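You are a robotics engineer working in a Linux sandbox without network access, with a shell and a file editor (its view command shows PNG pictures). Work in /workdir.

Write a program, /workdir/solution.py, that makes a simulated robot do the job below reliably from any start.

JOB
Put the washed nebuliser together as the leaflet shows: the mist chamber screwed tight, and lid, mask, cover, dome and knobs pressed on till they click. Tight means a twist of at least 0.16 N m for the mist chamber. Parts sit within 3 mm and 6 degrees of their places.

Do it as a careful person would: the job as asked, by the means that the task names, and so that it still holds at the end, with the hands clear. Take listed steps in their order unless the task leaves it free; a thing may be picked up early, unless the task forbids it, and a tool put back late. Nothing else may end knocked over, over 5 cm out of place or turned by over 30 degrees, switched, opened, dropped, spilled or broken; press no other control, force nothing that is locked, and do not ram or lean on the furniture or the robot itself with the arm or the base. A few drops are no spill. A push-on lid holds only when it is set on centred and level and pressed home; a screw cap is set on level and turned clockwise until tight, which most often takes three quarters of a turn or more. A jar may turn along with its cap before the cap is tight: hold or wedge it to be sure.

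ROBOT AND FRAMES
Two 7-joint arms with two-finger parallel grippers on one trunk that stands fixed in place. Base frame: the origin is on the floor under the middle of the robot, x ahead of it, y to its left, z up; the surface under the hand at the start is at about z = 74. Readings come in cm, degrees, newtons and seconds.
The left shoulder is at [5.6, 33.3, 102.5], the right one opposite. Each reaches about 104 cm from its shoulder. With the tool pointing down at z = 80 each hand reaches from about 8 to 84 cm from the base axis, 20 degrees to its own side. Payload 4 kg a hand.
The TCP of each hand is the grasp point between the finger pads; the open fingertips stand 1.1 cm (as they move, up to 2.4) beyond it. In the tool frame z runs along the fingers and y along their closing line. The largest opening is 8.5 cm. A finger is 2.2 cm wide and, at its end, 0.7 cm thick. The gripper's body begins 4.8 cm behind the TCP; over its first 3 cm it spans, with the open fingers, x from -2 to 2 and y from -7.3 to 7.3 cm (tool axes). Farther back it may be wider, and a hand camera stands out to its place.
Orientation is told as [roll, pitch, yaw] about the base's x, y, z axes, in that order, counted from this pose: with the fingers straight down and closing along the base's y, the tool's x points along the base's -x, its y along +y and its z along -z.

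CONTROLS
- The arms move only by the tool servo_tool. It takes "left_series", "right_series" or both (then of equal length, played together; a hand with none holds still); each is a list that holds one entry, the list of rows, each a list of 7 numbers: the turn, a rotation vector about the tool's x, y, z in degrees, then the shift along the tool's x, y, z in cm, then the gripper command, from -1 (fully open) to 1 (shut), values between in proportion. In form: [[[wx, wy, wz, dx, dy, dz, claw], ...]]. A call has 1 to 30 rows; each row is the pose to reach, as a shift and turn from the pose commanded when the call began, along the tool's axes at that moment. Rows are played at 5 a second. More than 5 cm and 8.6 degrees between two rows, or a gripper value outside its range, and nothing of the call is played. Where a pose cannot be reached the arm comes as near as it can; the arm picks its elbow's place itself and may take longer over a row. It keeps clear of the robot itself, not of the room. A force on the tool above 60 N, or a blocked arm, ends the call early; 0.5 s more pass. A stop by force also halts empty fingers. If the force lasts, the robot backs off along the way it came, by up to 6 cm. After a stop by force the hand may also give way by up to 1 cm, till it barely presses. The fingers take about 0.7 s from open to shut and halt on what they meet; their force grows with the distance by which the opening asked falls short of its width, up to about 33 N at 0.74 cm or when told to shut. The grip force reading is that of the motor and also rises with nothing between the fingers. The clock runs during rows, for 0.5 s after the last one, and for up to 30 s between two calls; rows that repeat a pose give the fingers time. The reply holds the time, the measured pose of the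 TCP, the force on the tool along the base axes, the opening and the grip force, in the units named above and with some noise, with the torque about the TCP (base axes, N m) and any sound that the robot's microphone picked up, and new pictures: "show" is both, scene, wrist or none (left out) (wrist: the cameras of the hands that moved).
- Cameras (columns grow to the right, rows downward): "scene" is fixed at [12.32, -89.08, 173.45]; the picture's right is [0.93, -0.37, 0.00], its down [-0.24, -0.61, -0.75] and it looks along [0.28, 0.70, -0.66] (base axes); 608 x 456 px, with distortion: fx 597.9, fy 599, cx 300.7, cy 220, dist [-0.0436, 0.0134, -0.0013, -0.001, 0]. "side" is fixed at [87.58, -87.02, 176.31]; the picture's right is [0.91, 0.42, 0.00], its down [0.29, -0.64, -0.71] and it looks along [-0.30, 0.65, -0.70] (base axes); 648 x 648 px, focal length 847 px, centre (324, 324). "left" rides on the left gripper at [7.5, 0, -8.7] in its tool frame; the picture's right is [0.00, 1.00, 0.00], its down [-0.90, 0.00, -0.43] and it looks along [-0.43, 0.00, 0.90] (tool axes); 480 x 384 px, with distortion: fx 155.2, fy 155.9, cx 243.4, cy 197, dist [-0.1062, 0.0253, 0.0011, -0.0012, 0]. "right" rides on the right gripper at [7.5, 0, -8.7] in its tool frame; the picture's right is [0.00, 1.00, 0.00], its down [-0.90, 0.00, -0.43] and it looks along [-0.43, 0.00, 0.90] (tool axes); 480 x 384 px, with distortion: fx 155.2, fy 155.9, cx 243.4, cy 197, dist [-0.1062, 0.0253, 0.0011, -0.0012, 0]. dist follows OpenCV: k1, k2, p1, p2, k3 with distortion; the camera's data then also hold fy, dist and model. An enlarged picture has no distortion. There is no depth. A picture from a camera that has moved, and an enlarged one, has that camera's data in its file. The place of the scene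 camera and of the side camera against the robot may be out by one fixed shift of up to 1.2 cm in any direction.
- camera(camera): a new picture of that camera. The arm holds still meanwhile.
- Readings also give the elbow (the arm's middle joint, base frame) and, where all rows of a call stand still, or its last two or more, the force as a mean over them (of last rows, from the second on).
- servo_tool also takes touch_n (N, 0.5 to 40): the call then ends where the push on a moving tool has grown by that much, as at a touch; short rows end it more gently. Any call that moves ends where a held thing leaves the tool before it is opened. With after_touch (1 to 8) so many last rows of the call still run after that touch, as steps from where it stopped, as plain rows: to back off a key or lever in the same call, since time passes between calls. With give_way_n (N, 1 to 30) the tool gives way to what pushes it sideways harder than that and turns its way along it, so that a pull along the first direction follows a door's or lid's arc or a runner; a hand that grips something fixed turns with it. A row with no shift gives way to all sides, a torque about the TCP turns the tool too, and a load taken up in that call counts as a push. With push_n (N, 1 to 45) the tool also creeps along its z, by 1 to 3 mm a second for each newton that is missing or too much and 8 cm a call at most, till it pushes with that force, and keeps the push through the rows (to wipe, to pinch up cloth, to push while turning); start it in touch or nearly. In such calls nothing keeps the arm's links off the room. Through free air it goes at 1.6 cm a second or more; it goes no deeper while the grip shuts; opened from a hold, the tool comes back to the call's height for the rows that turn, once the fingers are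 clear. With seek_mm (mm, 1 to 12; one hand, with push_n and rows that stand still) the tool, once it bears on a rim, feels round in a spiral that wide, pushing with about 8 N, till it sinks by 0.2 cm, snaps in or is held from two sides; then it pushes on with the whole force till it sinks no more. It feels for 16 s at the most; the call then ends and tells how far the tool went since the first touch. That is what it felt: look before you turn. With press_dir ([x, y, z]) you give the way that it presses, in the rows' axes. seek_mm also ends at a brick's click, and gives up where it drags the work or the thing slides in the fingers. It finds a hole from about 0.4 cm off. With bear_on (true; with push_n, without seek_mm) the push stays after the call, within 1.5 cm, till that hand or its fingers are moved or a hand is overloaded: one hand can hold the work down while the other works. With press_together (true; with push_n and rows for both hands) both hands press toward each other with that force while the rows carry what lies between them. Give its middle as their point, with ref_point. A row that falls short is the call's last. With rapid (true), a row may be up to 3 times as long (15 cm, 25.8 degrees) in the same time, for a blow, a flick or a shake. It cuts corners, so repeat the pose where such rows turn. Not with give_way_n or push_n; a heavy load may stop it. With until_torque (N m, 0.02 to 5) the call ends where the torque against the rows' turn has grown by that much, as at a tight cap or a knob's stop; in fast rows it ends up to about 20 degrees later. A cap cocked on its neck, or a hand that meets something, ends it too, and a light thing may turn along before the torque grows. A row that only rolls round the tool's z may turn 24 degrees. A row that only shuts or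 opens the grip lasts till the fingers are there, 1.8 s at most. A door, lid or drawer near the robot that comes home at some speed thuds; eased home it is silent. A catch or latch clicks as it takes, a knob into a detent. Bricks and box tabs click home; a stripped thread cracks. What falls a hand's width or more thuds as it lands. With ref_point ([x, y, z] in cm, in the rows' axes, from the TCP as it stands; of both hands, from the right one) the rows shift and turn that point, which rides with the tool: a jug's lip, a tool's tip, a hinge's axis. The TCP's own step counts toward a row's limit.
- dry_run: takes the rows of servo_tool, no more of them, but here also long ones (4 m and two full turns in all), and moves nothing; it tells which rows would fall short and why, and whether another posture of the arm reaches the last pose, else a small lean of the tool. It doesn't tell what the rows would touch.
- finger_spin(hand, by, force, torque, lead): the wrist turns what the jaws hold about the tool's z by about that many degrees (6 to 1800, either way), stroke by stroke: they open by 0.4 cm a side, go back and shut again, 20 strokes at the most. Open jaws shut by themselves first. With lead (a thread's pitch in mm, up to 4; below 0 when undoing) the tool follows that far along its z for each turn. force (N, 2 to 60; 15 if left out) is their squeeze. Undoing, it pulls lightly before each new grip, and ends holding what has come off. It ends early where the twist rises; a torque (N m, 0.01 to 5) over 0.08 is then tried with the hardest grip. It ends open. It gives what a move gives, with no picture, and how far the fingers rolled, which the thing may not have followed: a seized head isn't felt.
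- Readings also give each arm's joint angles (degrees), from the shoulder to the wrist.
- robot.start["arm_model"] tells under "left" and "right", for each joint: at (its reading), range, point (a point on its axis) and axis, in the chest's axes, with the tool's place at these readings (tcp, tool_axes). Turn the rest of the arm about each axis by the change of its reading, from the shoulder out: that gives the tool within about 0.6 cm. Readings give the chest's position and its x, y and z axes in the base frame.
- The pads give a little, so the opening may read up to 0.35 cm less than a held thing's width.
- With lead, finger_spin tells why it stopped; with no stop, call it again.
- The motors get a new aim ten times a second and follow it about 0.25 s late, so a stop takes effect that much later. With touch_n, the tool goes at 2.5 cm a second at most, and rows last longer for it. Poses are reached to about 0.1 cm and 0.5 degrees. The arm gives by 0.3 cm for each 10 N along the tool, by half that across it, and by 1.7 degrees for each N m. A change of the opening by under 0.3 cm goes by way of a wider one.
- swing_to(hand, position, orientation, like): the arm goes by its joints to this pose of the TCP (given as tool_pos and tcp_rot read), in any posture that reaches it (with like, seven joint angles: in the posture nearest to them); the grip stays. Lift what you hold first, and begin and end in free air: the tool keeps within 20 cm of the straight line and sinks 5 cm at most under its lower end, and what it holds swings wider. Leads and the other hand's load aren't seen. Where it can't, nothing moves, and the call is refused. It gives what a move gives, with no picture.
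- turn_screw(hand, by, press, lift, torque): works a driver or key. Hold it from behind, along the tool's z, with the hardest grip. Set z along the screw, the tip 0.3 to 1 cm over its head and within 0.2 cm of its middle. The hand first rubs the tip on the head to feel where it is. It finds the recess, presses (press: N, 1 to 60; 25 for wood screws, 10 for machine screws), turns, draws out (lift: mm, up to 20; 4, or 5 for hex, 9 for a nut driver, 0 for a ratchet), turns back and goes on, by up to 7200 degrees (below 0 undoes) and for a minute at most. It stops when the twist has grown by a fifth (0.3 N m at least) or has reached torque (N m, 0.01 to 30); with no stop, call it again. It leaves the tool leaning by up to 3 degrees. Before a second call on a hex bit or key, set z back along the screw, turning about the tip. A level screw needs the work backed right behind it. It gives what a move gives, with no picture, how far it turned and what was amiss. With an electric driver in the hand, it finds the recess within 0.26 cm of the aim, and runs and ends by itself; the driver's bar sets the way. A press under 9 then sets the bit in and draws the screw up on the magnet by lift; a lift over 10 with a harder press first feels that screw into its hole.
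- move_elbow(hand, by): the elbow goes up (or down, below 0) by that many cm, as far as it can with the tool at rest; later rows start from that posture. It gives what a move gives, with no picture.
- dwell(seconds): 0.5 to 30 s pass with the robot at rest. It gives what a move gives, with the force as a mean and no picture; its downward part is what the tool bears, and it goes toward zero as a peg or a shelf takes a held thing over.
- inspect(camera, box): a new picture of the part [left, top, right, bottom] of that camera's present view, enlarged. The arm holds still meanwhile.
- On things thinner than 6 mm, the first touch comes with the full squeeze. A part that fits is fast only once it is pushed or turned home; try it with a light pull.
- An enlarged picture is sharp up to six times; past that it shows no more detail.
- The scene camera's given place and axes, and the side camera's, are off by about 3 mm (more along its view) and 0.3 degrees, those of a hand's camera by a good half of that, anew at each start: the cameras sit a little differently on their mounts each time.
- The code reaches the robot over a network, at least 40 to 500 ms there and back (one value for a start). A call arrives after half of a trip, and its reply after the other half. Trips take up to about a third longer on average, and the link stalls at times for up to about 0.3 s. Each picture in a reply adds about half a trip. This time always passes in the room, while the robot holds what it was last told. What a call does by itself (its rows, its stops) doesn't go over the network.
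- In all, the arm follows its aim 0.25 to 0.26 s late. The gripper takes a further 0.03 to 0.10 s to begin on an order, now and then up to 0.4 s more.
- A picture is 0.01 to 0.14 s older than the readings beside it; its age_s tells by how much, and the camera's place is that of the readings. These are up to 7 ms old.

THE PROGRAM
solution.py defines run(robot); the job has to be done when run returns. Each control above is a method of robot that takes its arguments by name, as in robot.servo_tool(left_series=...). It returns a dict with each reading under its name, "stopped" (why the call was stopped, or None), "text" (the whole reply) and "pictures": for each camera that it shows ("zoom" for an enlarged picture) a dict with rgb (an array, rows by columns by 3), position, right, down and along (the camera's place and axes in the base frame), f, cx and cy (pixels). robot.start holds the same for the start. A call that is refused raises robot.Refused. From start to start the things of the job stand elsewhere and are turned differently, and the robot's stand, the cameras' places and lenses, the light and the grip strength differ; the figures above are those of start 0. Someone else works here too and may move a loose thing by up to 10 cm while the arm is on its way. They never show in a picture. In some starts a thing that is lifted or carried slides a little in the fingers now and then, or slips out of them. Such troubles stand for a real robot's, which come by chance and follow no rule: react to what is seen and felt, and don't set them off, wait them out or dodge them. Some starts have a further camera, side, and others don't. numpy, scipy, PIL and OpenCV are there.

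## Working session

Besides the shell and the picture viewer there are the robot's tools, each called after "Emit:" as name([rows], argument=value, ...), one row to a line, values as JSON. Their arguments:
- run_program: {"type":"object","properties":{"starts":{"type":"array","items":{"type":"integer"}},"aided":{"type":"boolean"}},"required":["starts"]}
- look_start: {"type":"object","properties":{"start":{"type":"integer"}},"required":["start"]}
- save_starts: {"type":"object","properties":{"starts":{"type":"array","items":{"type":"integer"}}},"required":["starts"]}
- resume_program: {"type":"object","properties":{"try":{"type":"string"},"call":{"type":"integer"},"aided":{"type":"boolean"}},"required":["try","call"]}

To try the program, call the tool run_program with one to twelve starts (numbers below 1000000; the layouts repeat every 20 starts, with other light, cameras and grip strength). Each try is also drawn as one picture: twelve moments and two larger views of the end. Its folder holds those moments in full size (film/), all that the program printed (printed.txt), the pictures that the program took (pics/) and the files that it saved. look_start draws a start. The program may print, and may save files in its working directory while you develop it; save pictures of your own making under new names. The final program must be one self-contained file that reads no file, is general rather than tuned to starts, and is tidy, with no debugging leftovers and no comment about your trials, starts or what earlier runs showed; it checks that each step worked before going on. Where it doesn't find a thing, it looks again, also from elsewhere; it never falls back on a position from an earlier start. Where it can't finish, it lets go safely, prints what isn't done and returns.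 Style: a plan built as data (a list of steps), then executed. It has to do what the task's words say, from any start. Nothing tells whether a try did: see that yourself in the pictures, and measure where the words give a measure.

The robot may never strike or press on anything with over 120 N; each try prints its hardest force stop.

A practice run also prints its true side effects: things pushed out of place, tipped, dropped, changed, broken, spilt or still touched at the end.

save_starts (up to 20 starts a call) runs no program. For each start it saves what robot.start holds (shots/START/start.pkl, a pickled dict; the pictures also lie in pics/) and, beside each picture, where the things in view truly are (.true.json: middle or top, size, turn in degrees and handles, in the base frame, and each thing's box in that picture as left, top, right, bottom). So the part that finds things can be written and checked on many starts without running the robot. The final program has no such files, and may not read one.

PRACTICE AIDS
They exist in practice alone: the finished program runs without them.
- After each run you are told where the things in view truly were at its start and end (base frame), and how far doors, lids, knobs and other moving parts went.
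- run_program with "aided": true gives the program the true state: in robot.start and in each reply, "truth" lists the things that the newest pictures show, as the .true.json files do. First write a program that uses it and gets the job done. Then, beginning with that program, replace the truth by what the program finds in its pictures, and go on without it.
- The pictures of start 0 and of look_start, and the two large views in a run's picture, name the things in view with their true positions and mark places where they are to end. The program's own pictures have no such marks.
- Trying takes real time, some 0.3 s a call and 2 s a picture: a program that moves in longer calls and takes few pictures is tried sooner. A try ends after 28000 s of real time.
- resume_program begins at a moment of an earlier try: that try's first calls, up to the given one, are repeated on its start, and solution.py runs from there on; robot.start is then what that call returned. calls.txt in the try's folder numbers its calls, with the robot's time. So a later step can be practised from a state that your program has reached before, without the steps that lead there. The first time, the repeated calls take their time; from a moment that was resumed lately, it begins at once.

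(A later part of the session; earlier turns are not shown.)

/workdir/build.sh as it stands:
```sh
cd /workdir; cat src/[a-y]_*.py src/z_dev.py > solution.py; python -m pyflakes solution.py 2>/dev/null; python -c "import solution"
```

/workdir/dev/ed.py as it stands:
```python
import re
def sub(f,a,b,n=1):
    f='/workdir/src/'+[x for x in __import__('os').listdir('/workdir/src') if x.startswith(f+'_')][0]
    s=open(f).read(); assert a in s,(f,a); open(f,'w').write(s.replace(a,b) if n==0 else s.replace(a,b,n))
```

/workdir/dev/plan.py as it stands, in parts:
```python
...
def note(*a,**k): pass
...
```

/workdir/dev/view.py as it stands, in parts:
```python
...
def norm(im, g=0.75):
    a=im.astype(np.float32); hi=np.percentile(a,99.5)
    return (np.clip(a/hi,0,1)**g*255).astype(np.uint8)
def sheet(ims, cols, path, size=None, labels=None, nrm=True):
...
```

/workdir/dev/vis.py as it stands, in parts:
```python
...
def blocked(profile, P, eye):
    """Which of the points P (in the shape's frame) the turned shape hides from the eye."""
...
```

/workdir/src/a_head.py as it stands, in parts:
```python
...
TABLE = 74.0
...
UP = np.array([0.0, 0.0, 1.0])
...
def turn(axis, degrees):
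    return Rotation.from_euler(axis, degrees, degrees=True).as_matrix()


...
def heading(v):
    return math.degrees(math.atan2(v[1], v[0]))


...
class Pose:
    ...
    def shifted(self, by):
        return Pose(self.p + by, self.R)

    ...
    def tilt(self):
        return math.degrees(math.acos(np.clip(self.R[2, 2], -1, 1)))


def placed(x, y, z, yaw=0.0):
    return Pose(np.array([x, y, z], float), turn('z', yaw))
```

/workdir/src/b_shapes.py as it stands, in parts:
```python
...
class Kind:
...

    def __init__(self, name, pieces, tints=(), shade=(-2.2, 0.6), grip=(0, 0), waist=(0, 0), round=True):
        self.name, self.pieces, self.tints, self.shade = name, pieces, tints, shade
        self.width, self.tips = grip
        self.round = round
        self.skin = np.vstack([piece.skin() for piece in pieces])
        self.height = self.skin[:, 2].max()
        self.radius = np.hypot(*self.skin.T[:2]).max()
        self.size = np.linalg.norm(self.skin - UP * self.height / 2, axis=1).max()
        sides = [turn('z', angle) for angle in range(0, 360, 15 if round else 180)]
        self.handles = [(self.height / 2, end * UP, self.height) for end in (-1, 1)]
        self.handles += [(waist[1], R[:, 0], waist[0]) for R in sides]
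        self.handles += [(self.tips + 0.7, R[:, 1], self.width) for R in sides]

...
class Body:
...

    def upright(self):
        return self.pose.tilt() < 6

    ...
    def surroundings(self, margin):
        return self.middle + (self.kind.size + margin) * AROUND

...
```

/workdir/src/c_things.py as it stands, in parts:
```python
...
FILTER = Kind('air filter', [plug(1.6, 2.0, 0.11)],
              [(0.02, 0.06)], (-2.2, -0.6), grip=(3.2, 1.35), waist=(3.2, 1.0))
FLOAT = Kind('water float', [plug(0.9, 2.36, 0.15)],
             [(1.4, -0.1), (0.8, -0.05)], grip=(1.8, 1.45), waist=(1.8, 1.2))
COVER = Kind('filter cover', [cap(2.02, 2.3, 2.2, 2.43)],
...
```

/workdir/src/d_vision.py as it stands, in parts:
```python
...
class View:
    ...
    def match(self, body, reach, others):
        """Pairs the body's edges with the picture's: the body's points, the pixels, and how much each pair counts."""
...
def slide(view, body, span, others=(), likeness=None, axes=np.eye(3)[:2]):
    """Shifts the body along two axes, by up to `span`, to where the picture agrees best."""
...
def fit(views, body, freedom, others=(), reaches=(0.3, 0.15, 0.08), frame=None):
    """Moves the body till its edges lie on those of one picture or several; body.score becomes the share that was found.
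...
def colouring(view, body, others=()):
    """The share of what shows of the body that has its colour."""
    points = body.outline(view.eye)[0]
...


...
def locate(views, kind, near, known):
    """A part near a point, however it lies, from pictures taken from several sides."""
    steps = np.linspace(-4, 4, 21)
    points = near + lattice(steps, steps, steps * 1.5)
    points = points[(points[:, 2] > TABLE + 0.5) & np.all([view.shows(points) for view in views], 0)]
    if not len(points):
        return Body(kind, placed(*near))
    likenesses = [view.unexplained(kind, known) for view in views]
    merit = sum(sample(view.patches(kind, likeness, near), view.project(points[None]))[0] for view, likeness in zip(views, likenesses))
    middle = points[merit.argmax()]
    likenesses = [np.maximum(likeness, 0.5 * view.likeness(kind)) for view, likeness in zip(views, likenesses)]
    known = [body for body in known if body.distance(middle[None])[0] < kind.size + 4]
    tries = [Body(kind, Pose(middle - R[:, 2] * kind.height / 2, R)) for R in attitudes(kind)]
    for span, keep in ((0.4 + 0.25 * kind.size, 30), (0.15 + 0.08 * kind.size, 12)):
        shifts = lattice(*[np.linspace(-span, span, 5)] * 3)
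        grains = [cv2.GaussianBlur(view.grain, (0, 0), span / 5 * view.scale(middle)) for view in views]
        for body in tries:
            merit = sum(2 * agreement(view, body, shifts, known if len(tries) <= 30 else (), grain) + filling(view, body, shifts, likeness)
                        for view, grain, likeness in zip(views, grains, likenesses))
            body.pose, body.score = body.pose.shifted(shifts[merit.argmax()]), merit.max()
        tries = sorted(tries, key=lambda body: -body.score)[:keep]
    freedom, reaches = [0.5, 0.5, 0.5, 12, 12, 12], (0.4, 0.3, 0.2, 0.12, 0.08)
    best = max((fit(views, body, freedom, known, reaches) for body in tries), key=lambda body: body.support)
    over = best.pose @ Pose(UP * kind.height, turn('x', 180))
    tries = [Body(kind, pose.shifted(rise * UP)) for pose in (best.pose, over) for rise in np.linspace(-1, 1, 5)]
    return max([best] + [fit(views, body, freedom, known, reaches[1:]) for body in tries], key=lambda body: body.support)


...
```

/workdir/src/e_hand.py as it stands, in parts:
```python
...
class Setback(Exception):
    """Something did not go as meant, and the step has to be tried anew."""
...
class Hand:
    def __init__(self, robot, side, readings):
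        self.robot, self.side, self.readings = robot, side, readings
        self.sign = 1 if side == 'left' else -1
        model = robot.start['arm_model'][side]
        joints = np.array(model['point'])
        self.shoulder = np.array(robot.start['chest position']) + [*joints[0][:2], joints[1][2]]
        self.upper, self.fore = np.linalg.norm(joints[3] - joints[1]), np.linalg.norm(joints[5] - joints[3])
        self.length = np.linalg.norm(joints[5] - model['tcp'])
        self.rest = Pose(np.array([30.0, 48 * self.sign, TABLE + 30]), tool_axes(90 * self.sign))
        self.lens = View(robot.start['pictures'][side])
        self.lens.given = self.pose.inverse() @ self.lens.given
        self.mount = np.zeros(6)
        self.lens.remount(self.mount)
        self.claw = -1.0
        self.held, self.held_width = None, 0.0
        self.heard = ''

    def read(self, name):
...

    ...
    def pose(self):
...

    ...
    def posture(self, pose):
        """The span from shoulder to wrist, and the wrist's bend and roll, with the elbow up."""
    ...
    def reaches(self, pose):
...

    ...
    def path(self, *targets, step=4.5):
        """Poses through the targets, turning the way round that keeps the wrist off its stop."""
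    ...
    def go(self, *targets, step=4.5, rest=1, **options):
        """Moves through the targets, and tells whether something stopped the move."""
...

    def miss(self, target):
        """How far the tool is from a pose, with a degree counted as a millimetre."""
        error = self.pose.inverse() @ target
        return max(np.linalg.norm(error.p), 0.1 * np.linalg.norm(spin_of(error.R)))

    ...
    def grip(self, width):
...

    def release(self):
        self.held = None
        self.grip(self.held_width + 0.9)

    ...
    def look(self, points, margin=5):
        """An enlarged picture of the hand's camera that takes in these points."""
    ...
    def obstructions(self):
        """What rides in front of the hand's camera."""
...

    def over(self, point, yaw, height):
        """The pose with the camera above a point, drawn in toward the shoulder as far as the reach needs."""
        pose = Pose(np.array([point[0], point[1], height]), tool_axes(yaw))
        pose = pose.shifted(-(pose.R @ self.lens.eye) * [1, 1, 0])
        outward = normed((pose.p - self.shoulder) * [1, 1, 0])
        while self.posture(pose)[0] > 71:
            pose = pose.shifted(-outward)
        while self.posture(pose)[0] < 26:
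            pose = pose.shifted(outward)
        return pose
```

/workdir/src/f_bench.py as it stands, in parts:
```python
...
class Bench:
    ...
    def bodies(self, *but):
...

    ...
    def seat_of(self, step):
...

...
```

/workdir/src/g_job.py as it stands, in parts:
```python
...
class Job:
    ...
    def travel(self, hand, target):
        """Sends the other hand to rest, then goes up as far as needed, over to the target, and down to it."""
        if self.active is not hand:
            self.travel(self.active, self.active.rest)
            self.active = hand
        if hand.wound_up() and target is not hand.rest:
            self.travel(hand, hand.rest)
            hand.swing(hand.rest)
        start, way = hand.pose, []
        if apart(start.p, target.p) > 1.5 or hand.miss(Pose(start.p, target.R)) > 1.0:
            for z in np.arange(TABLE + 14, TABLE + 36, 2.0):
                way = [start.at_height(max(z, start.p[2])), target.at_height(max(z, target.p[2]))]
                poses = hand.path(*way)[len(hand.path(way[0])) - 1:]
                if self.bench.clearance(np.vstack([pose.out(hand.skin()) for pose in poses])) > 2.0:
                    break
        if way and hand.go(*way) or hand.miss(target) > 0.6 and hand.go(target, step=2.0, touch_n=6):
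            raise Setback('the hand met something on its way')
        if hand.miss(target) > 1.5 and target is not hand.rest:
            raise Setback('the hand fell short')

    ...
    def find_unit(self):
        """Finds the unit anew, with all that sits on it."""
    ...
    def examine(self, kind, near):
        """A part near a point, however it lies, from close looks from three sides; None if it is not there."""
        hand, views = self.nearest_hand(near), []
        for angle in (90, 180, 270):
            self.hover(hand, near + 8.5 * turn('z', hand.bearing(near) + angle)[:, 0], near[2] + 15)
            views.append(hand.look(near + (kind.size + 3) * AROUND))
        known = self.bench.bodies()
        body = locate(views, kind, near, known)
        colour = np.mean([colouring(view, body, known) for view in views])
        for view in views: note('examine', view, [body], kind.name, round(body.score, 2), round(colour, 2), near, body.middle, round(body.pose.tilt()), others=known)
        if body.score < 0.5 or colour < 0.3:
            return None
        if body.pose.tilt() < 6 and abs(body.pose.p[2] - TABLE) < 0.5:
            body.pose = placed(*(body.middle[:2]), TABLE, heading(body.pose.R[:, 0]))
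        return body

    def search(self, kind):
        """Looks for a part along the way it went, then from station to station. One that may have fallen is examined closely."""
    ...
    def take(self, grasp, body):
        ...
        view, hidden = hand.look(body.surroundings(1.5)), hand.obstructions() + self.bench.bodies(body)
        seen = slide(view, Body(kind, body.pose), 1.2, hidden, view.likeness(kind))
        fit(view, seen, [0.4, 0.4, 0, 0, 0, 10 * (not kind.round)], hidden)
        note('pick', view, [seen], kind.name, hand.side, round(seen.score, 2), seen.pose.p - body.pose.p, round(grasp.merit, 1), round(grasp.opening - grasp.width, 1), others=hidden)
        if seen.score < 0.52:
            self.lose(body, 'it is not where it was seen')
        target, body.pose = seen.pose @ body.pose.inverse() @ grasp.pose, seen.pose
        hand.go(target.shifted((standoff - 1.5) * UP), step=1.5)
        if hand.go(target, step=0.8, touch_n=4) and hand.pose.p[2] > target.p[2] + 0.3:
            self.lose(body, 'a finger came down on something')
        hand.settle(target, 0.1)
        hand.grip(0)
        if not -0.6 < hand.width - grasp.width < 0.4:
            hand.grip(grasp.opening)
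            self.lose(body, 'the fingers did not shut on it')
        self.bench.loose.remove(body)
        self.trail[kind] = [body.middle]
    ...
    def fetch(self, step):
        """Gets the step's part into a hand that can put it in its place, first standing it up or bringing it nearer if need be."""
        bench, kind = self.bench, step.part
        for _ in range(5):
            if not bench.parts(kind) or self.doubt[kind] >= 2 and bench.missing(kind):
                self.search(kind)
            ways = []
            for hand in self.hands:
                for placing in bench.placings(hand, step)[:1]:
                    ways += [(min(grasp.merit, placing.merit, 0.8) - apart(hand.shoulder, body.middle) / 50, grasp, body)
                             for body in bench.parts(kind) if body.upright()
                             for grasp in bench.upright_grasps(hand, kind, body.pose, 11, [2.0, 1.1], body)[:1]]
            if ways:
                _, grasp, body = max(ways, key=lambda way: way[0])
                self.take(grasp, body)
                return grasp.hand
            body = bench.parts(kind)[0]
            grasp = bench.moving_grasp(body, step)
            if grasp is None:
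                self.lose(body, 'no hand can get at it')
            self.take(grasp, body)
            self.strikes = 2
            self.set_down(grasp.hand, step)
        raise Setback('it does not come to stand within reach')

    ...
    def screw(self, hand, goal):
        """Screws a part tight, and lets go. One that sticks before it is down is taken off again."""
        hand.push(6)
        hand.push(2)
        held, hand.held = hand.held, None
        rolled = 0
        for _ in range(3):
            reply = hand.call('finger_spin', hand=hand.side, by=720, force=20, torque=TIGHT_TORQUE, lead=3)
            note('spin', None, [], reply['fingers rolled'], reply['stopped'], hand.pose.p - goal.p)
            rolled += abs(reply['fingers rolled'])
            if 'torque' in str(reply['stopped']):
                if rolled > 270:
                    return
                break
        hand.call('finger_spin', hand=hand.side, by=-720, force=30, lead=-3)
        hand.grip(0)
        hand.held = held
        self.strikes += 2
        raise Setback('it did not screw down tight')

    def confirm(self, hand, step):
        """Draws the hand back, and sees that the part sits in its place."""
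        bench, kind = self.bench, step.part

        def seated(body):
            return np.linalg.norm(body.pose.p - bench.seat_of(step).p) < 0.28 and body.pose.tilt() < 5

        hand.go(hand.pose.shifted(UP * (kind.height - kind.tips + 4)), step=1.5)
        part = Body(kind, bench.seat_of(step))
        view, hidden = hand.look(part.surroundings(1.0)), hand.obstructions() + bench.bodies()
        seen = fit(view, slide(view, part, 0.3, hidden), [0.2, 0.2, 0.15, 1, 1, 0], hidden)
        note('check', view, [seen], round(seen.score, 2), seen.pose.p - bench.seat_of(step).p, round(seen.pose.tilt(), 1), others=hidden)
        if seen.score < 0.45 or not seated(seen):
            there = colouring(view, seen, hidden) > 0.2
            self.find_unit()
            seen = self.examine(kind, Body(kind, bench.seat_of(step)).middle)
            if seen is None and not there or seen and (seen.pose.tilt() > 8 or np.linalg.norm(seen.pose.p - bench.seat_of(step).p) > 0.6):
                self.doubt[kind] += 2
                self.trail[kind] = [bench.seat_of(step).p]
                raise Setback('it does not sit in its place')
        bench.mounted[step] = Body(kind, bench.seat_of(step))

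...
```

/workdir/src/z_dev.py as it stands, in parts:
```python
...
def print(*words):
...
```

```bash
cd /workdir && cat dev/ns.py; python - <<'E'
import sys; sys.path.insert(0,'dev')
from view import sheet
from PIL import Image; import numpy as np, glob
fs=[glob.glob(f'runs/017_start{s}/n{n:03d}*')[0] for s,n in ((18,57),(18,58),(18,63),(14,76),(14,77),(14,5),(14,7),(12,40),(12,42),(12,43),(12,50),(18,6))]
sheet([np.array(Image.open(f)) for f in fs],4,'v/a.png',nrm=False,labels=[f[8:] for f in fs])
E
grep -A8 "#\[6\] pick" runs/017_start18/log.txt | cut -c1-220
```

```text
import sys,glob,numpy as np
sys.path.insert(0,'/workdir/dev')
from view import *
d=glob.glob(f'/workdir/runs/{sys.argv[1]}*')[0]; pat=sys.argv[2] if len(sys.argv)>2 else ''
fs=sorted(glob.glob(d+'/n*.jpg'))
if '-' in pat: a,b=map(int,pat.split('-')); fs=[f for f in fs if a<=int(f.split('/')[-1][1:4])<=b]
elif pat[:1].isdigit(): fs=[f for f in fs if int(f.split('/')[-1][1:4]) in map(int,pat.split(','))]
else: fs=[f for f in fs if pat in f.split('/')[-1]]
w=int(sys.argv[3]) if len(sys.argv)>3 else 400
sheet([np.array(Image.open(f)) for f in fs],min(len(fs),1920//w),'/workdir/v/a.png',size=(w,w*4//5),labels=[f.split('/')[-1][1:-4] for f in fs],nrm=False)
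#[6] pick water float right 0.94 [-0.03 -0.01  0.  ] 1.6 2.0
133.9 r servo n=3  -> [69.25, -29.69, 79.89] [0.2, 0.1, -119.8] F[0.0, 0.8, 0.1] w3.78 J[-3, 58, -14, 60, 14, 63, 50]
135.4 r servo n=4 {'touch_n': 4} -> [69.2, -29.71, 78.78] [0.1, 0.5, -119.8] F[0.5, 0.1, -0.4] w3.78 J[-4, 59, -14, 61, 14, 62, 50] stopped in row 3 (right hand): TOUCH
!! water float: a finger came down on something
137.3 r servo n=6  -> [69.37, -29.63, 84.89] [0.3, 0.0, -119.8] F[-0.4, -0.7, 0.5] w3.78 J[-3, 55, -15, 57, 13, 69, 50]
139.1 r servo n=2  -> [69.37, -29.64, 84.87] [0.3, 0.0, -119.8] F[-0.1, 0.4, -0.5] w8.49 J[-3, 55, -15, 57, 13, 69, 50]
142.4 r servo n=13  -> [29.82, -47.69, 104.01] [-0.2, 0.0, -90.1] F[0.4, -0.1, 0.5] w8.49 J[-49, -2, -16, 110, -1, 72, 123]
145.5 l servo n=11  -> [44.45, 14.82, 100.99] [0.0, 0.1, 90.0] F[-0.2, -0.4, -0.5] w8.53 J[16, 18, -12, 92, 4, 70, 61]
#[7] unit 0.62 [0.   0.06 0.  ]
```

View /workdir/v/a.png

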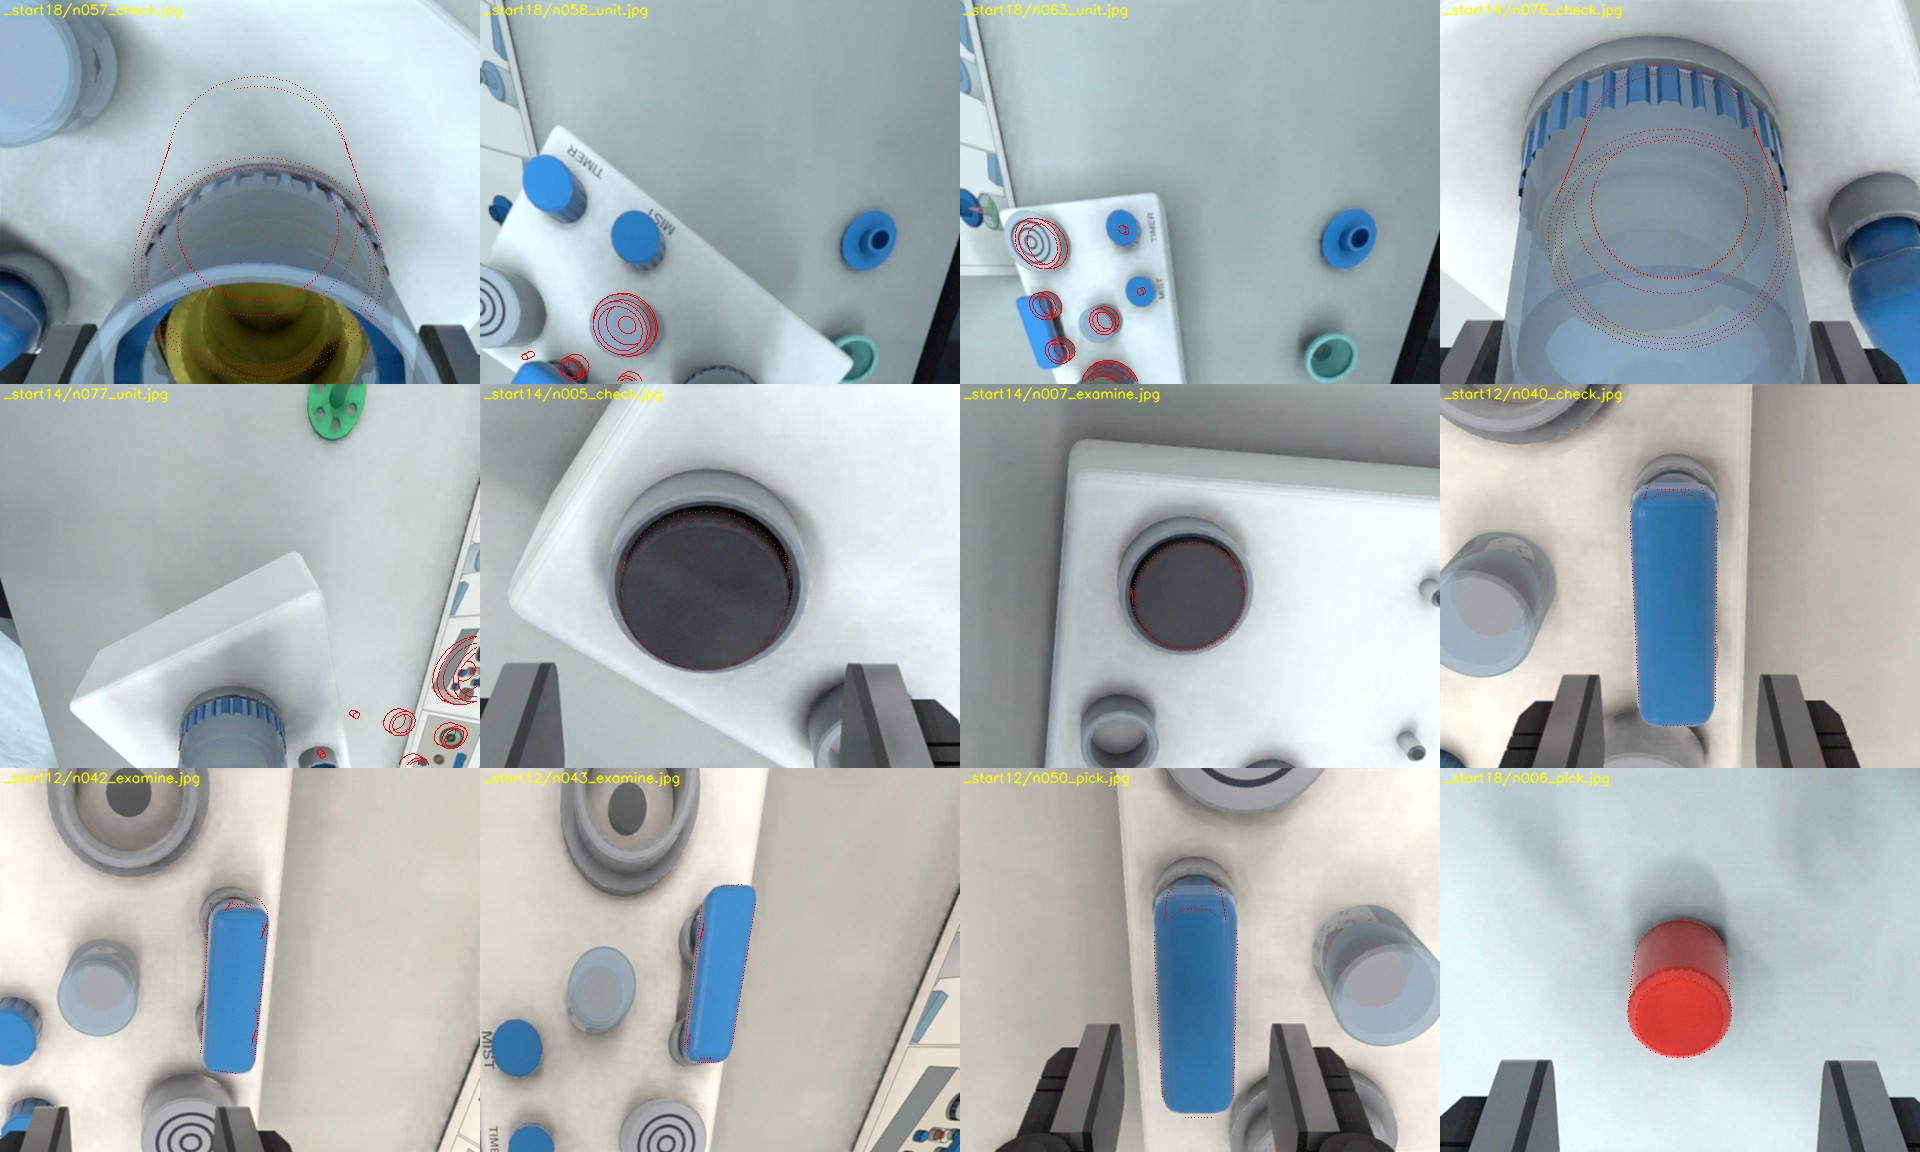

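```bash
cd /workdir && python - <<'E'
import re,numpy as np
for s in (18,14,12):
    for side in 'rl':
        J=np.array([eval(m.group(1)) for l in open(f'runs/017_start{s}/log.txt') if re.match(rf'[\d.]+ {side} ',l) for m in [re.search(r' J(\[.*?\])',l)]][2:])
        print(s,side,J.min(0),J.max(0))
E
grep -c swing runs/017_start*/log.txt; grep -h "reach" runs/017_start12/log.txt | cut -c1-250 | head
python - <<'E'
exec(open('/workdir/dev/ed.py').read())
sub('g',"""                if rolled > 270:
                    return
""","""                if rolled > 270:
                    return hand.release()
""")
sub('e',"        self.grip(self.held_width + 0.9)","        self.grip(max(self.width, self.held_width + 0.9))")
s=open('/workdir/src/g_job.py').read(); i=s.index("        bench, kind = self.bench, step.part\n\n        def seated"); j=s.index("        bench.mounted[step] = Body")
s=s[:i]+'''        bench, kind = self.bench, step.part
        hand.go(hand.pose.shifted(UP * (kind.height - kind.tips + 4)), step=1.5)
        tries = [Body(kind, bench.seat_of(step)) for _ in range(2)]
        view, hidden = hand.look(tries[0].surroundings(1.0)), hand.obstructions() + bench.bodies()
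        slide(view, tries[1], 0.5, hidden)
        seen = max((fit(view, body, [0.1, 0.1, 0.15, 1, 1, 0], hidden) for body in tries), key=lambda body: body.score)
        note('check', view, [seen], round(seen.score, 2), seen.pose.p - bench.seat_of(step).p, round(seen.pose.tilt(), 1), others=hidden)
        if seen.score < 0.45:
            self.find_unit()
            middle = Body(kind, bench.seat_of(step)).middle
            found = self.examine(kind, middle)
            if np.linalg.norm(found.middle - middle) > 0.8 if found else colouring(view, seen, hidden) < 0.2:
                self.doubt[kind] += 2
                self.trail[kind] = [middle]
                raise Setback('it does not sit in its place')
'''+s[j:]; open('/workdir/src/g_job.py','w').write(s)
sub('b',"waist=(0, 0), round=True):","waist=(0, 0), round=True, reversible=False):")
sub('b',"        self.round = round\n","        self.round, self.reversible = round, reversible\n")
sub('c',"waist=(3.2, 1.0))","waist=(3.2, 1.0), reversible=True)")
sub('c',"waist=(1.8, 1.2))","waist=(1.8, 1.2), reversible=True)")
sub('b',"    def upright(self):","""    def reversed(self):
        return Body(self.kind, self.pose @ Pose(UP * self.kind.height, turn('x', 180)), self.score)

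    def upright(self):""")
sub('d','''    over = best.pose @ Pose(UP * kind.height, turn('x', 180))
    tries = [Body(kind, pose.shifted(rise * UP)) for pose in (best.pose, over) for rise in np.linspace(-1, 1, 5)]
    return max([best] + [fit(views, body, freedom, known, reaches[1:]) for body in tries], key=lambda body: body.support)''','''    tries = [Body(kind, body.pose.shifted(rise * UP)) for body in (best, best.reversed()) for rise in np.linspace(-1, 1, 5)]
    best = max([best] + [fit(views, body, freedom, known, reaches[1:]) for body in tries], key=lambda body: body.support)
    return best.reversed() if kind.reversible and best.pose.tilt() > 90 else best''')
sub('e',"    def miss(self, target):",'''    def blocked(self, target, step, touch):
        """Feels its way to a pose, and tells whether it is stopped short of it twice."""
        return all(self.go(target, step=step, touch_n=touch) and self.miss(target) > 0.3 for _ in range(2))

    def miss(self, target):''')
sub('g',"hand.miss(target) > 0.6 and hand.go(target, step=2.0, touch_n=6)","hand.miss(target) > 0.6 and hand.blocked(target, 2.0, 6)")
sub('g',"if hand.go(target, step=0.8, touch_n=4) and hand.pose.p[2] > target.p[2] + 0.3:","if hand.blocked(target, 0.8, 4):")
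sub('e',"[30.0, 48 * self.sign, TABLE + 30]","[38.0, 50 * self.sign, TABLE + 30]")
E
grep -B6 -A6 "#\[52\] hold" runs/017_start12/log.txt | cut -c1-200; grep -B12 "did not go in" runs/017_start12/log.txt | cut -c1-300
```

```text
18 r [-51 -15 -48  31 -77  -5 -84] [ 50  66  42 134  33  97 131]
18 l [-53 -15 -52  29 -32  46 -72] [ 48  62  40 125  49 102 124]
14 r [ -58  -53  -41   22  -43    6 -113] [160  71 116 143  56 106 147]
14 l [-151  -47 -151   20  -31   28 -151] [ 66  81  21 141  52 100 133]
12 r [ -48   -5  -36   50  -26   14 -108] [ 57  50  32 140  22  88 123]
12 l [-45  -4 -37  45  -8  27 -15] [ 64  65  41 120  30  85 122]
runs/017_start12/log.txt:2
runs/017_start14/log.txt:13
runs/017_start18/log.txt:2
516.0 r servo n=3  -> [49.13, -12.52, 85.26] [0.1, -0.2, 89.5] F[-1.0, -0.4, -0.5] w3.26 J[37, 36, 18, 97, -14, 50, -103]
517.5 r servo n=2  -> [49.01, -12.56, 85.25] [-0.1, 0.1, 89.5] F[0.2, 0.7, 0.0] w2.19 J[38, 35, 19, 97, -14, 50, -104]
#[51] grip 0.75 [ 0.05 -0.04  0.  ]
523.7 r servo n=23  -> [49.46, -12.66, 92.11] [-0.2, 0.3, -102.7] F[1.0, 0.9, -0.6] w2.19 J[11, 32, -22, 90, 13, 60, 42]
525.0 r servo n=3  -> [49.54, -12.65, 92.06] [0.2, 0.1, -86.8] F[-0.1, -0.1, -0.6] w2.19 J[8, 32, -26, 90, 16, 61, 55]
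526.9 r servo n=3 {'touch_n': 6} -> [49.3, -12.59, 89.58] [0.2, 0.1, -86.8] F[0.0, -0.2, -0.8] w2.19 J[9, 34, -25, 93, 16, 57, 54]
#[52] hold air duct (0.66, array([0.  , 0.09, 0.  ]), 4.9) (0.69, array([-0.46,  0.07, -1.1 ]), 27.8) 
#[53] base 0.77 [0.05 0.01 0.  ]
530.1 r servo n=3  -> [49.57, -12.47, 87.91] [0.6, -4.6, -85.6] F[-0.4, 0.0, -0.3] w2.19 J[14, 36, -22, 92, 21, 58, 50]
531.4 r servo n=3  -> [49.46, -12.23, 87.37] [0.6, -4.6, -86.1] F[0.0, 0.9, -0.5] w2.19 J[14, 37, -22, 92, 21, 57, 49]
532.8 r servo n=3  -> [49.37, -12.31, 87.21] [0.8, -5.1, -86.1] F[0.1, 0.9, -0.2] w2.19 J[15, 37, -22, 92, 21, 57, 49]
534.1 r servo n=3  -> [49.37, -12.31, 87.21] [0.8, -5.0, -86.1] F[0.7, 0.4, -0.7] w2.19 J[15, 37, -22, 92, 21, 57, 49]
535.5 r servo n=3  -> [49.47, -12.28, 87.31] [1.0, -4.4, -86.1] F[-0.1, 0.6, -0.8] w2.19 J[14, 36, -22, 93, 21, 56, 49]
534.1 r servo n=3  -> [49.37, -12.31, 87.21] [0.8, -5.0, -86.1] F[0.7, 0.4, -0.7] w2.19 J[15, 37, -22, 92, 21, 57, 49]
535.5 r servo n=3  -> [49.47, -12.28, 87.31] [1.0, -4.4, -86.1] F[-0.1, 0.6, -0.8] w2.19 J[14, 36, -22, 93, 21, 56, 49]
536.8 r servo n=3  -> [49.48, -12.27, 87.28] [0.6, -4.6, -86.1] F[0.4, 0.8, -0.8] w2.19 J[14, 37, -22, 92, 21, 57, 49]
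538.2 r servo n=12 {'touch_n': 3} -> [49.46, -12.3, 86.9] [0.6, -4.6, -86.1] F[0.0, 0.1, 0.6] w2.19 J[14, 37, -22, 92, 21, 56, 49] stopped in row 3 (right hand): TOUCH
#    touch 3 [ 0.02 -0.01  1.46]
539.6 r servo n=3  -> [49.41, -12.2, 87.03] [0.8, -5.0, -85.6] F[-0.4, -0.6, -0.2] w2.19 J[15, 37, -22, 92, 22, 56, 49]
541.3 r servo n=14 {'touch_n': 7} -> [49.4, -12.2, 86.91] [1.0, -4.7, -85.6] F[-0.4, 0.2, 0.8] w2.19 J[15, 37, -22, 93, 22, 56, 49] stopped in row 5 (right hand): TOUCH
#    touch 7 [-0.04  0.09  1.47]
558.6 r servo n=6 {'push_n': 9, 'seek_mm': 2} -> [49.41, -12.39, 86.56] [1.2, -4.9, -85.5] F[1.2, -0.1, 8.5] w2.19 J[15, 37, -22, 93, 22, 55, 49] the right tool went since the first touch: [0.0, -0.18, -0.33]
#    seek [-0.03 -0.1   1.12]
575.5 r servo n=6 {'push_n': 9, 'seek_mm': 4} -> [49.74, -12.89, 86.54] [1.6, -5.0, -86.0] F[2.9, 0.3, 6.2] w2.19 J[14, 37, -22, 94, 22, 54, 49] the right tool went since the first touch: [0.32, -0.5, -0.02]
#    seek [ 0.3 -0.6  1.1]
!! air duct: it did not go in
```

```bash
cd /workdir && python - <<'E'
exec(open('/workdir/dev/ed.py').read())
sub('g','''        if body.pose.tilt() < 6 and abs(body.pose.p[2] - TABLE) < 0.5:
            body.pose = placed(*(body.middle[:2]), TABLE, heading(body.pose.R[:, 0]))
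''','''        if body.upright():
            x, y, z = body.middle - UP * kind.height / 2
            body.pose = placed(x, y, z if z > TABLE + 0.5 else TABLE, heading(body.pose.R[:, 0]))
''')
sub('e',"while self.posture(pose)[0] < 26:","while self.posture(pose)[0] < 33:")
E
sh build.sh
```

```text
(no output)
```

Emit:
run_program(starts=[18,14,12], aided=true)

```text
start 18: the program ran to its end; ended at 1216 s after 514 calls; force stops 0; side effects: none; picture: runs/018_start18/film.png
truly, at the start (base frame, cm): nebuliser unit middle [44.2, 7.1, 78.6], turned -97.0 degrees; tank seal middle [30.5, -1.1, 74.7], turned 24.0 degrees; solution cup middle [58.4, 31.7, 75.8], turned 54.0 degrees; splash guard middle [35.3, 38.8, 75.6], turned 18.0 degrees; air duct middle [41.0, -35.5, 76.0], turned -3.0 degrees; air filter middle [31.6, -9.6, 75.0], turned -94.0 degrees; water float middle [69.3, -29.7, 75.2], turned -33.0 degrees; mist chamber middle [58.1, 20.1, 77.7], turned -23.0 degrees; chamber lid middle [29.6, 17.2, 75.7], turned -123.0 degrees; round face mask middle [30.6, 29.6, 76.7], turned 11.0 degrees; filter cover middle [56.4, -25.3, 75.2], turned -95.0 degrees; float dome middle [32.7, -19.8, 75.7], turned 68.0 degrees; control knob middle [54.8, -8.7, 74.9], turned 69.0 degrees; control knob middle [56.6, 1.0, 74.9], turned -22.0 degrees; nebuliser leaflet middle [74.0, 0.0, 87.3], turned -90.0 degrees; clamp bar middle [47.0, 48.5, 74.6], turned -90.0 degrees
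truly, at the end (base frame, cm): nebuliser unit middle [44.2, 7.1, 78.6], turned -97.0 degrees; tank seal middle [45.8, 13.1, 83.1], turned -67.0 degrees; solution cup middle [45.8, 13.1, 83.4], turned 69.0 degrees; splash guard middle [45.8, 13.1, 88.7], turned -27.0 degrees; air duct middle [49.0, 5.7, 83.0], turned 83.0 degrees; air filter middle [46.7, -1.7, 82.0], turned -95.0 degrees; water float middle [43.7, 5.9, 82.2], turned -48.0 degrees; mist chamber middle [45.8, 13.2, 85.6], turned -115.0 degrees; chamber lid middle [45.8, 13.2, 90.3], turned -124.0 degrees; round face mask middle [45.8, 13.2, 92.5], turned -4.0 degrees; filter cover middle [46.7, -1.7, 82.3], turned -60.0 degrees; float dome middle [43.6, 6.0, 82.7], turned 85.0 degrees; control knob middle [39.2, 4.1, 81.9], turned 115.0 degrees; control knob middle [39.1, -1.1, 81.9], turned -54.0 degrees; thumb nut middle [31.5, 49.0, 74.8], turned 90.0 degrees; black plug middle [44.6, -51.0, 74.7], turned -90.0 degrees
[48] mist chamber: it has slid in the fingers
[62] mist chamber: a finger came down on something
[126] The nebuliser is put together.

start 14: the program ran to its end; ended at 907 s after 411 calls; force stops 0; side effects: none; picture: runs/018_start14/film.png
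truly, at the start (base frame, cm): nebuliser unit middle [59.7, -15.0, 78.6], turned 86.0 degrees; tank seal middle [45.7, 7.7, 74.7], turned -172.0 degrees; solution cup middle [45.4, 28.0, 75.8], turned 141.0 degrees; splash guard middle [68.5, 4.5, 75.6], turned -145.0 degrees; air duct middle [42.2, -13.3, 76.0], turned -6.0 degrees; air filter middle [46.9, -4.9, 75.0], turned -101.0 degrees; water float middle [38.8, -30.0, 75.2], turned -106.0 degrees; mist chamber middle [54.8, 14.6, 77.7], turned -72.0 degrees; chamber lid middle [66.3, 14.8, 75.7], turned 105.0 degrees; round face mask middle [54.6, 30.0, 76.7], turned 99.0 degrees; filter cover middle [49.7, -43.4, 75.2], turned -45.0 degrees; float dome middle [45.5, -30.6, 75.7], turned 114.0 degrees; control knob middle [38.7, -5.3, 74.9], turned 50.0 degrees; control knob middle [76.2, -4.1, 74.9], turned -63.0 degrees; thumb nut middle [46.5, 39.0, 74.8], turned 90.0 degrees; clamp bar middle [62.0, 38.5, 74.6], turned -90.0 degrees
truly, at the end (base frame, cm): nebuliser unit middle [59.7, -15.0, 78.6], turned 86.0 degrees; tank seal middle [58.5, -21.1, 83.1], turned 84.0 degrees; solution cup middle [58.5, -21.1, 83.4], turned 155.0 degrees; splash guard middle [58.5, -21.1, 88.7], turned -57.0 degrees; air duct middle [54.8, -13.8, 83.0], turned 86.0 degrees; air filter middle [56.8, -6.4, 82.0], turned -95.0 degrees; water float middle [60.2, -13.9, 82.2], turned -91.0 degrees; mist chamber middle [58.5, -21.1, 85.6], turned 66.0 degrees; chamber lid middle [58.5, -21.1, 90.3], turned -77.0 degrees; round face mask middle [58.5, -21.1, 92.5], turned -64.0 degrees; filter cover middle [56.8, -6.3, 82.3], turned -22.0 degrees; float dome middle [60.2, -13.8, 82.7], turned 128.0 degrees; control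 knob middle [64.6, -11.7, 81.9], turned 21.0 degrees; control knob middle [64.4, -6.5, 81.9], turned -14.0 degrees; thumb nut middle [46.5, 51.0, 74.8], turned 90.0 degrees; thumb nut middle [46.5, 45.0, 74.8], turned 90.0 degrees
[44] solution cup: it left the fingers
[80] The nebuliser is put together.

start 12: the program ran to its end; ended at 684 s after 350 calls; force stops 0; side effects: none; picture: runs/018_start12/film.png
truly, at the start (base frame, cm): nebuliser unit middle [44.0, -12.0, 78.6], turned -90.0 degrees; tank seal middle [57.8, 2.8, 74.7], turned -58.0 degrees; solution cup middle [28.0, 2.5, 75.8], turned -89.0 degrees; splash guard middle [27.2, -6.6, 75.6], turned 1.0 degrees; air duct middle [46.6, -48.9, 76.0], turned 149.0 degrees; air filter middle [31.2, -28.9, 75.0], turned 10.0 degrees; water float middle [44.9, -34.3, 75.2], turned -27.0 degrees; mist chamber middle [60.8, 19.7, 77.7], turned 169.0 degrees; chamber lid middle [50.6, 11.6, 75.7], turned 108.0 degrees; round face mask middle [40.5, 20.1, 76.7], turned -171.0 degrees; filter cover middle [57.6, -13.7, 75.2], turned -27.0 degrees; float dome middle [31.1, -20.0, 75.7], turned 148.0 degrees; control knob middle [44.8, -41.0, 74.9], turned 149.0 degrees; control knob middle [59.1, -20.7, 74.9], turned -101.0 degrees; battery pack middle [60.0, -62.0, 80.8], turned -90.0 degrees; black plug middle [44.6, -66.0, 74.7], turned -90.0 degrees
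truly, at the end (base frame, cm): nebuliser unit middle [44.0, -12.0, 78.6], turned -90.0 degrees; tank seal middle [44.9, -5.9, 83.1], turned -50.0 degrees; solution cup middle [44.9, -5.9, 83.4], turned -74.0 degrees; splash guard middle [44.9, -5.8, 88.7], turned -14.0 degrees; air duct middle [49.0, -12.9, 83.0], turned -91.0 degrees; air filter middle [47.6, -20.5, 82.0], turned 8.0 degrees; water float middle [43.7, -13.1, 82.2], turned 2.0 degrees; mist chamber middle [44.9, -5.8, 85.6], turned 7.0 degrees; chamber lid middle [44.9, -5.8, 90.3], turned 92.0 degrees; round face mask middle [44.9, -5.8, 92.5], turned 160.0 degrees; filter cover middle [47.6, -20.4, 82.3], turned 3.0 degrees; float dome middle [43.6, -13.2, 82.7], turned 163.0 degrees; control knob middle [39.4, -15.6, 81.9], turned -121.0 degrees; control knob middle [40.0, -20.8, 81.9], turned -118.0 degrees; winder cheek middle [47.0, 51.0, 76.8], turned -90.0 degrees; winder cheek middle [47.0, 45.0, 76.8], turned -90.0 degrees
[36] tank seal: it is not where it was seen
[68] The nebuliser is put together.
```

```bash
cd /workdir && grep "^#\|^!!" runs/018_start18/log.txt | grep -v "press" | awk '/pick mist/{f=1} f' | awk '!(/examine/ && seen[$3 $4 $5 $6 $7 $8]++)' | cut -c1-170 | head -60; grep "^#\|^!!" runs/018_start14/log.txt | grep -A12 "left the" | cut -c1-170; python dev/ns.py 018_start18 46,47,48,51,54,57,58,61,62,67,70,71 320
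```

```text
#[46] pick mist chamber left 0.88 [0.11 0.09 0.  ] 2.0 2.0
#[47] grip 0.77 [-0.03 -0.06 -0.  ]
#[48] hold mist chamber (0.45, array([ 0.02, -0.01, -0.02]), 0.1) (0.84, array([-0.  , -0.01,  0.81]), 0.1) SLID
!! mist chamber: it has slid in the fingers
#[49] unit 0.75 [0.07 0.11 0.  ]
#    down [62.54 -0.12 79.62] 0 75.89 2.0
#[50] search mist chamber [] [array([61.82, -0.58, 77.1 ]), array([ 80.57, -13.78,  77.1 ])]
#[51] examine mist chamber 0.36 0.54 [61.82 -0.58 77.1 ] [60.99 -0.   80.3 ] 162
#[54] search mist chamber [] [array([62.45, -0.67, 77.1 ]), array([76.96, -6.72, 77.1 ]), array([66.37, -3.99, 77.1 ])]
#[55] examine mist chamber 0.42 0.56 [66.37 -3.99 77.1 ] [61.21 -0.11 80.41] 167
#[58] search mist chamber [] [array([60.27,  2.3 , 77.1 ]), array([61.63, -0.92, 77.1 ]), array([88.05,  6.2 , 77.1 ])]
#[59] examine mist chamber 0.55 0.6 [60.27  2.3  77.1 ] [61.57 -0.29 80.36] 178
#[62] pick mist chamber right 0.65 [-0.06 -0.03  0.  ] 1.6 2.0
!! mist chamber: a finger came down on something
#[63] unit 0.79 [-0.01  0.02  0.  ]
#[64] search mist chamber [] [array([61.85, -0.46, 77.1 ]), array([ 83.1, -13.4,  77.1])]
#[65] examine mist chamber 0.48 0.75 [61.85 -0.46 77.1 ] [61.49 -0.26 78.66] 180
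#[68] search mist chamber [] [array([62.45, -0.68, 77.1 ]), array([77.47, -6.58, 77.1 ]), array([66.59, -3.75, 77.1 ])]
#[69] examine mist chamber 0.55 0.61 [66.59 -3.75 77.1 ] [61.54 -0.25 80.39] 179
#[72] pick mist chamber left 0.59 [-0.09  0.    0.  ] 1.2 2.0
#[73] grip 0.62 [ 0.01 -0.06  0.01]
#    down [62.42 -0.01 79.24] 79 75.67 1.9
#[74] search mist chamber [] [array([61.83,  5.56, 77.1 ]), array([ 82.93, -13.92,  77.1 ]), array([77.24, -6.44, 77.1 ])]
#[75] examine mist chamber 0.72 0.95 [61.83  5.56 77.1 ] [61.55  5.41 76.81] 91
#[78] pick mist chamber right 0.73 [0.04 0.03 0.  ] 1.8 2.0
#[79] grip 0.69 [ 0.09 -0.06 -0.07]
#    down [60.02 -4.96 78.02] 1 74.27 1.7
#[80] search mist chamber [] [array([59.99, -4.53, 77.1 ]), array([76.23,  4.6 , 77.1 ]), array([65.7 , -4.34, 77.1 ])]
#[81] examine mist chamber 0.52 0.56 [59.99 -4.53 77.1 ] [60.11 -4.79 80.33] 178
#[84] pick mist chamber left 0.6 [-0.01  0.16  0.  ] 1.6 2.0
#[85] grip 0.56 [-0.01  0.03 -0.02]
#    down [62.49  0.04 77.2 ] 78 73.54 1.8
#[86] search mist chamber [] [array([61.97, -3.42, 77.1 ]), array([ 83.1 , -13.58,  77.1 ]), array([61.8 ,  1.58, 77.1 ])]
#[87] examine mist chamber 0.71 0.94 [61.97 -3.42 77.1 ] [61.77 -2.68 76.92] 92
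#[90] pick mist chamber left 0.54 [-0.01  0.14  0.  ] 1.8 2.0
#[91] grip 0.72 [ 0.05  0.01 -0.04]
#    down [62.59 -0.01 78.18] 0 74.45 1.6
#[92] search mist chamber [] [array([63.13, -0.27, 77.1 ]), array([ 83.39, -13.55,  77.1 ]), array([77.95, -6.06, 77.1 ])]
#[93] examine mist chamber 0.48 0.57 [63.13 -0.27 77.1 ] [62.58  0.01 80.38] 179
#[96] search mist chamber [] [array([63.95, -0.32, 77.1 ]), array([78.33, -6.49, 77.1 ]), array([67.58, -3.83, 77.1 ])]
#[97] examine mist chamber 0.41 0.51 [67.58 -3.83 77.1 ] [63.77  1.41 82.51] 145
#[100] search mist chamber [] [array([61.66,  2.69, 77.1 ]), array([63.23, -1.28, 77.1 ]), array([58.71, -0.21, 77.1 ])]
#[101] examine mist chamber 0.43 0.52 [61.66  2.69 77.1 ] [63.63 -1.46 83.14] 148
#[104] examine mist chamber 0.81 0.86 [58.71 -0.21 77.1 ] [62.68 -0.01 77.82] 0
#[107] pick mist chamber right 0.9 [-0.05 -0.04  0.  ] 1.9 2.0
#[108] grip 0.79 [ 0.   -0.02  0.  ]
#[109] hold mist chamber (0.83, array([ 0.02,  0.01, -0.02]), 0.3) (0.84, array([ 0.03,  0.01, -0.02]), 0.4) 
#[110] base 0.71 [-0.09 -0.1   0.  ]
#    touch 3 [0.04 0.03 1.68]
#    touch 7 [ 0.   -0.    0.37]
#    spin 521.0 the twist at the wrist rose to the torque asked for [ 0.01 -0.    0.07]
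#[111] check 0.87 [ 0.    0.11 -0.09] 0.1
#[112] pick splash guard left 0.97 [-0.05  0.02  0.  ] 1.9 2.0
#[113] grip 0.87 [ 0.05 -0.16 -0.  ]
#[114] hold splash guard (0.71, array([-0.03,  0.  , -0.16]), 0.6) (0.97, array([-0.19,  0.01,  0.01]), 1.4) SLID
#[115] base 0.87 [-0.04  0.12  0.  ]
#    touch 3 [-0.   -0.09 -0.  ]
#[116] check 0.96 [ 0.07 -0.1   0.09] 0.5
#[117] pick chamber lid left 0.91 [-0.05 -0.05  0.  ] 2.0 2.0
#[118] grip 0.96 [ 0.01 -0.05 -0.  ]
!! solution cup: it left the fingers
#[45] unit 0.74 [-0.17 -0.    0.  ]
#[46] search solution cup [] [array([ 44.21, -12.77,  75.88])]
#[47] examine solution cup 0.87 0.94 [ 44.21 -12.77  75.88] [ 44.23 -14.29  75.89] 0
#[48] examine solution cup 0.87 0.94 [ 44.21 -12.77  75.88] [ 44.23 -14.29  75.89] 0
#[49] examine solution cup 0.87 0.94 [ 44.21 -12.77  75.88] [ 44.23 -14.29  75.89] 0
#[50] pick solution cup right 0.91 [0.02 0.01 0.  ] 1.8 2.0
#[51] grip 0.89 [-0.04  0.06 -0.  ]
#[52] hold solution cup (0.77, array([0.09, 0.02, 0.09]), 0.2) (0.95, array([ 0.2 ,  0.03, -0.07]), 0.3) SLID
#[53] base 0.9 [0.09 0.02 0.  ]
#    touch 3 [-0.03 -0.04  0.05]
#    press 2 [-0.03 -0.03  0.05] 
#[54] check 0.89 [-0.01 -0.01  0.05] 0.2
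```

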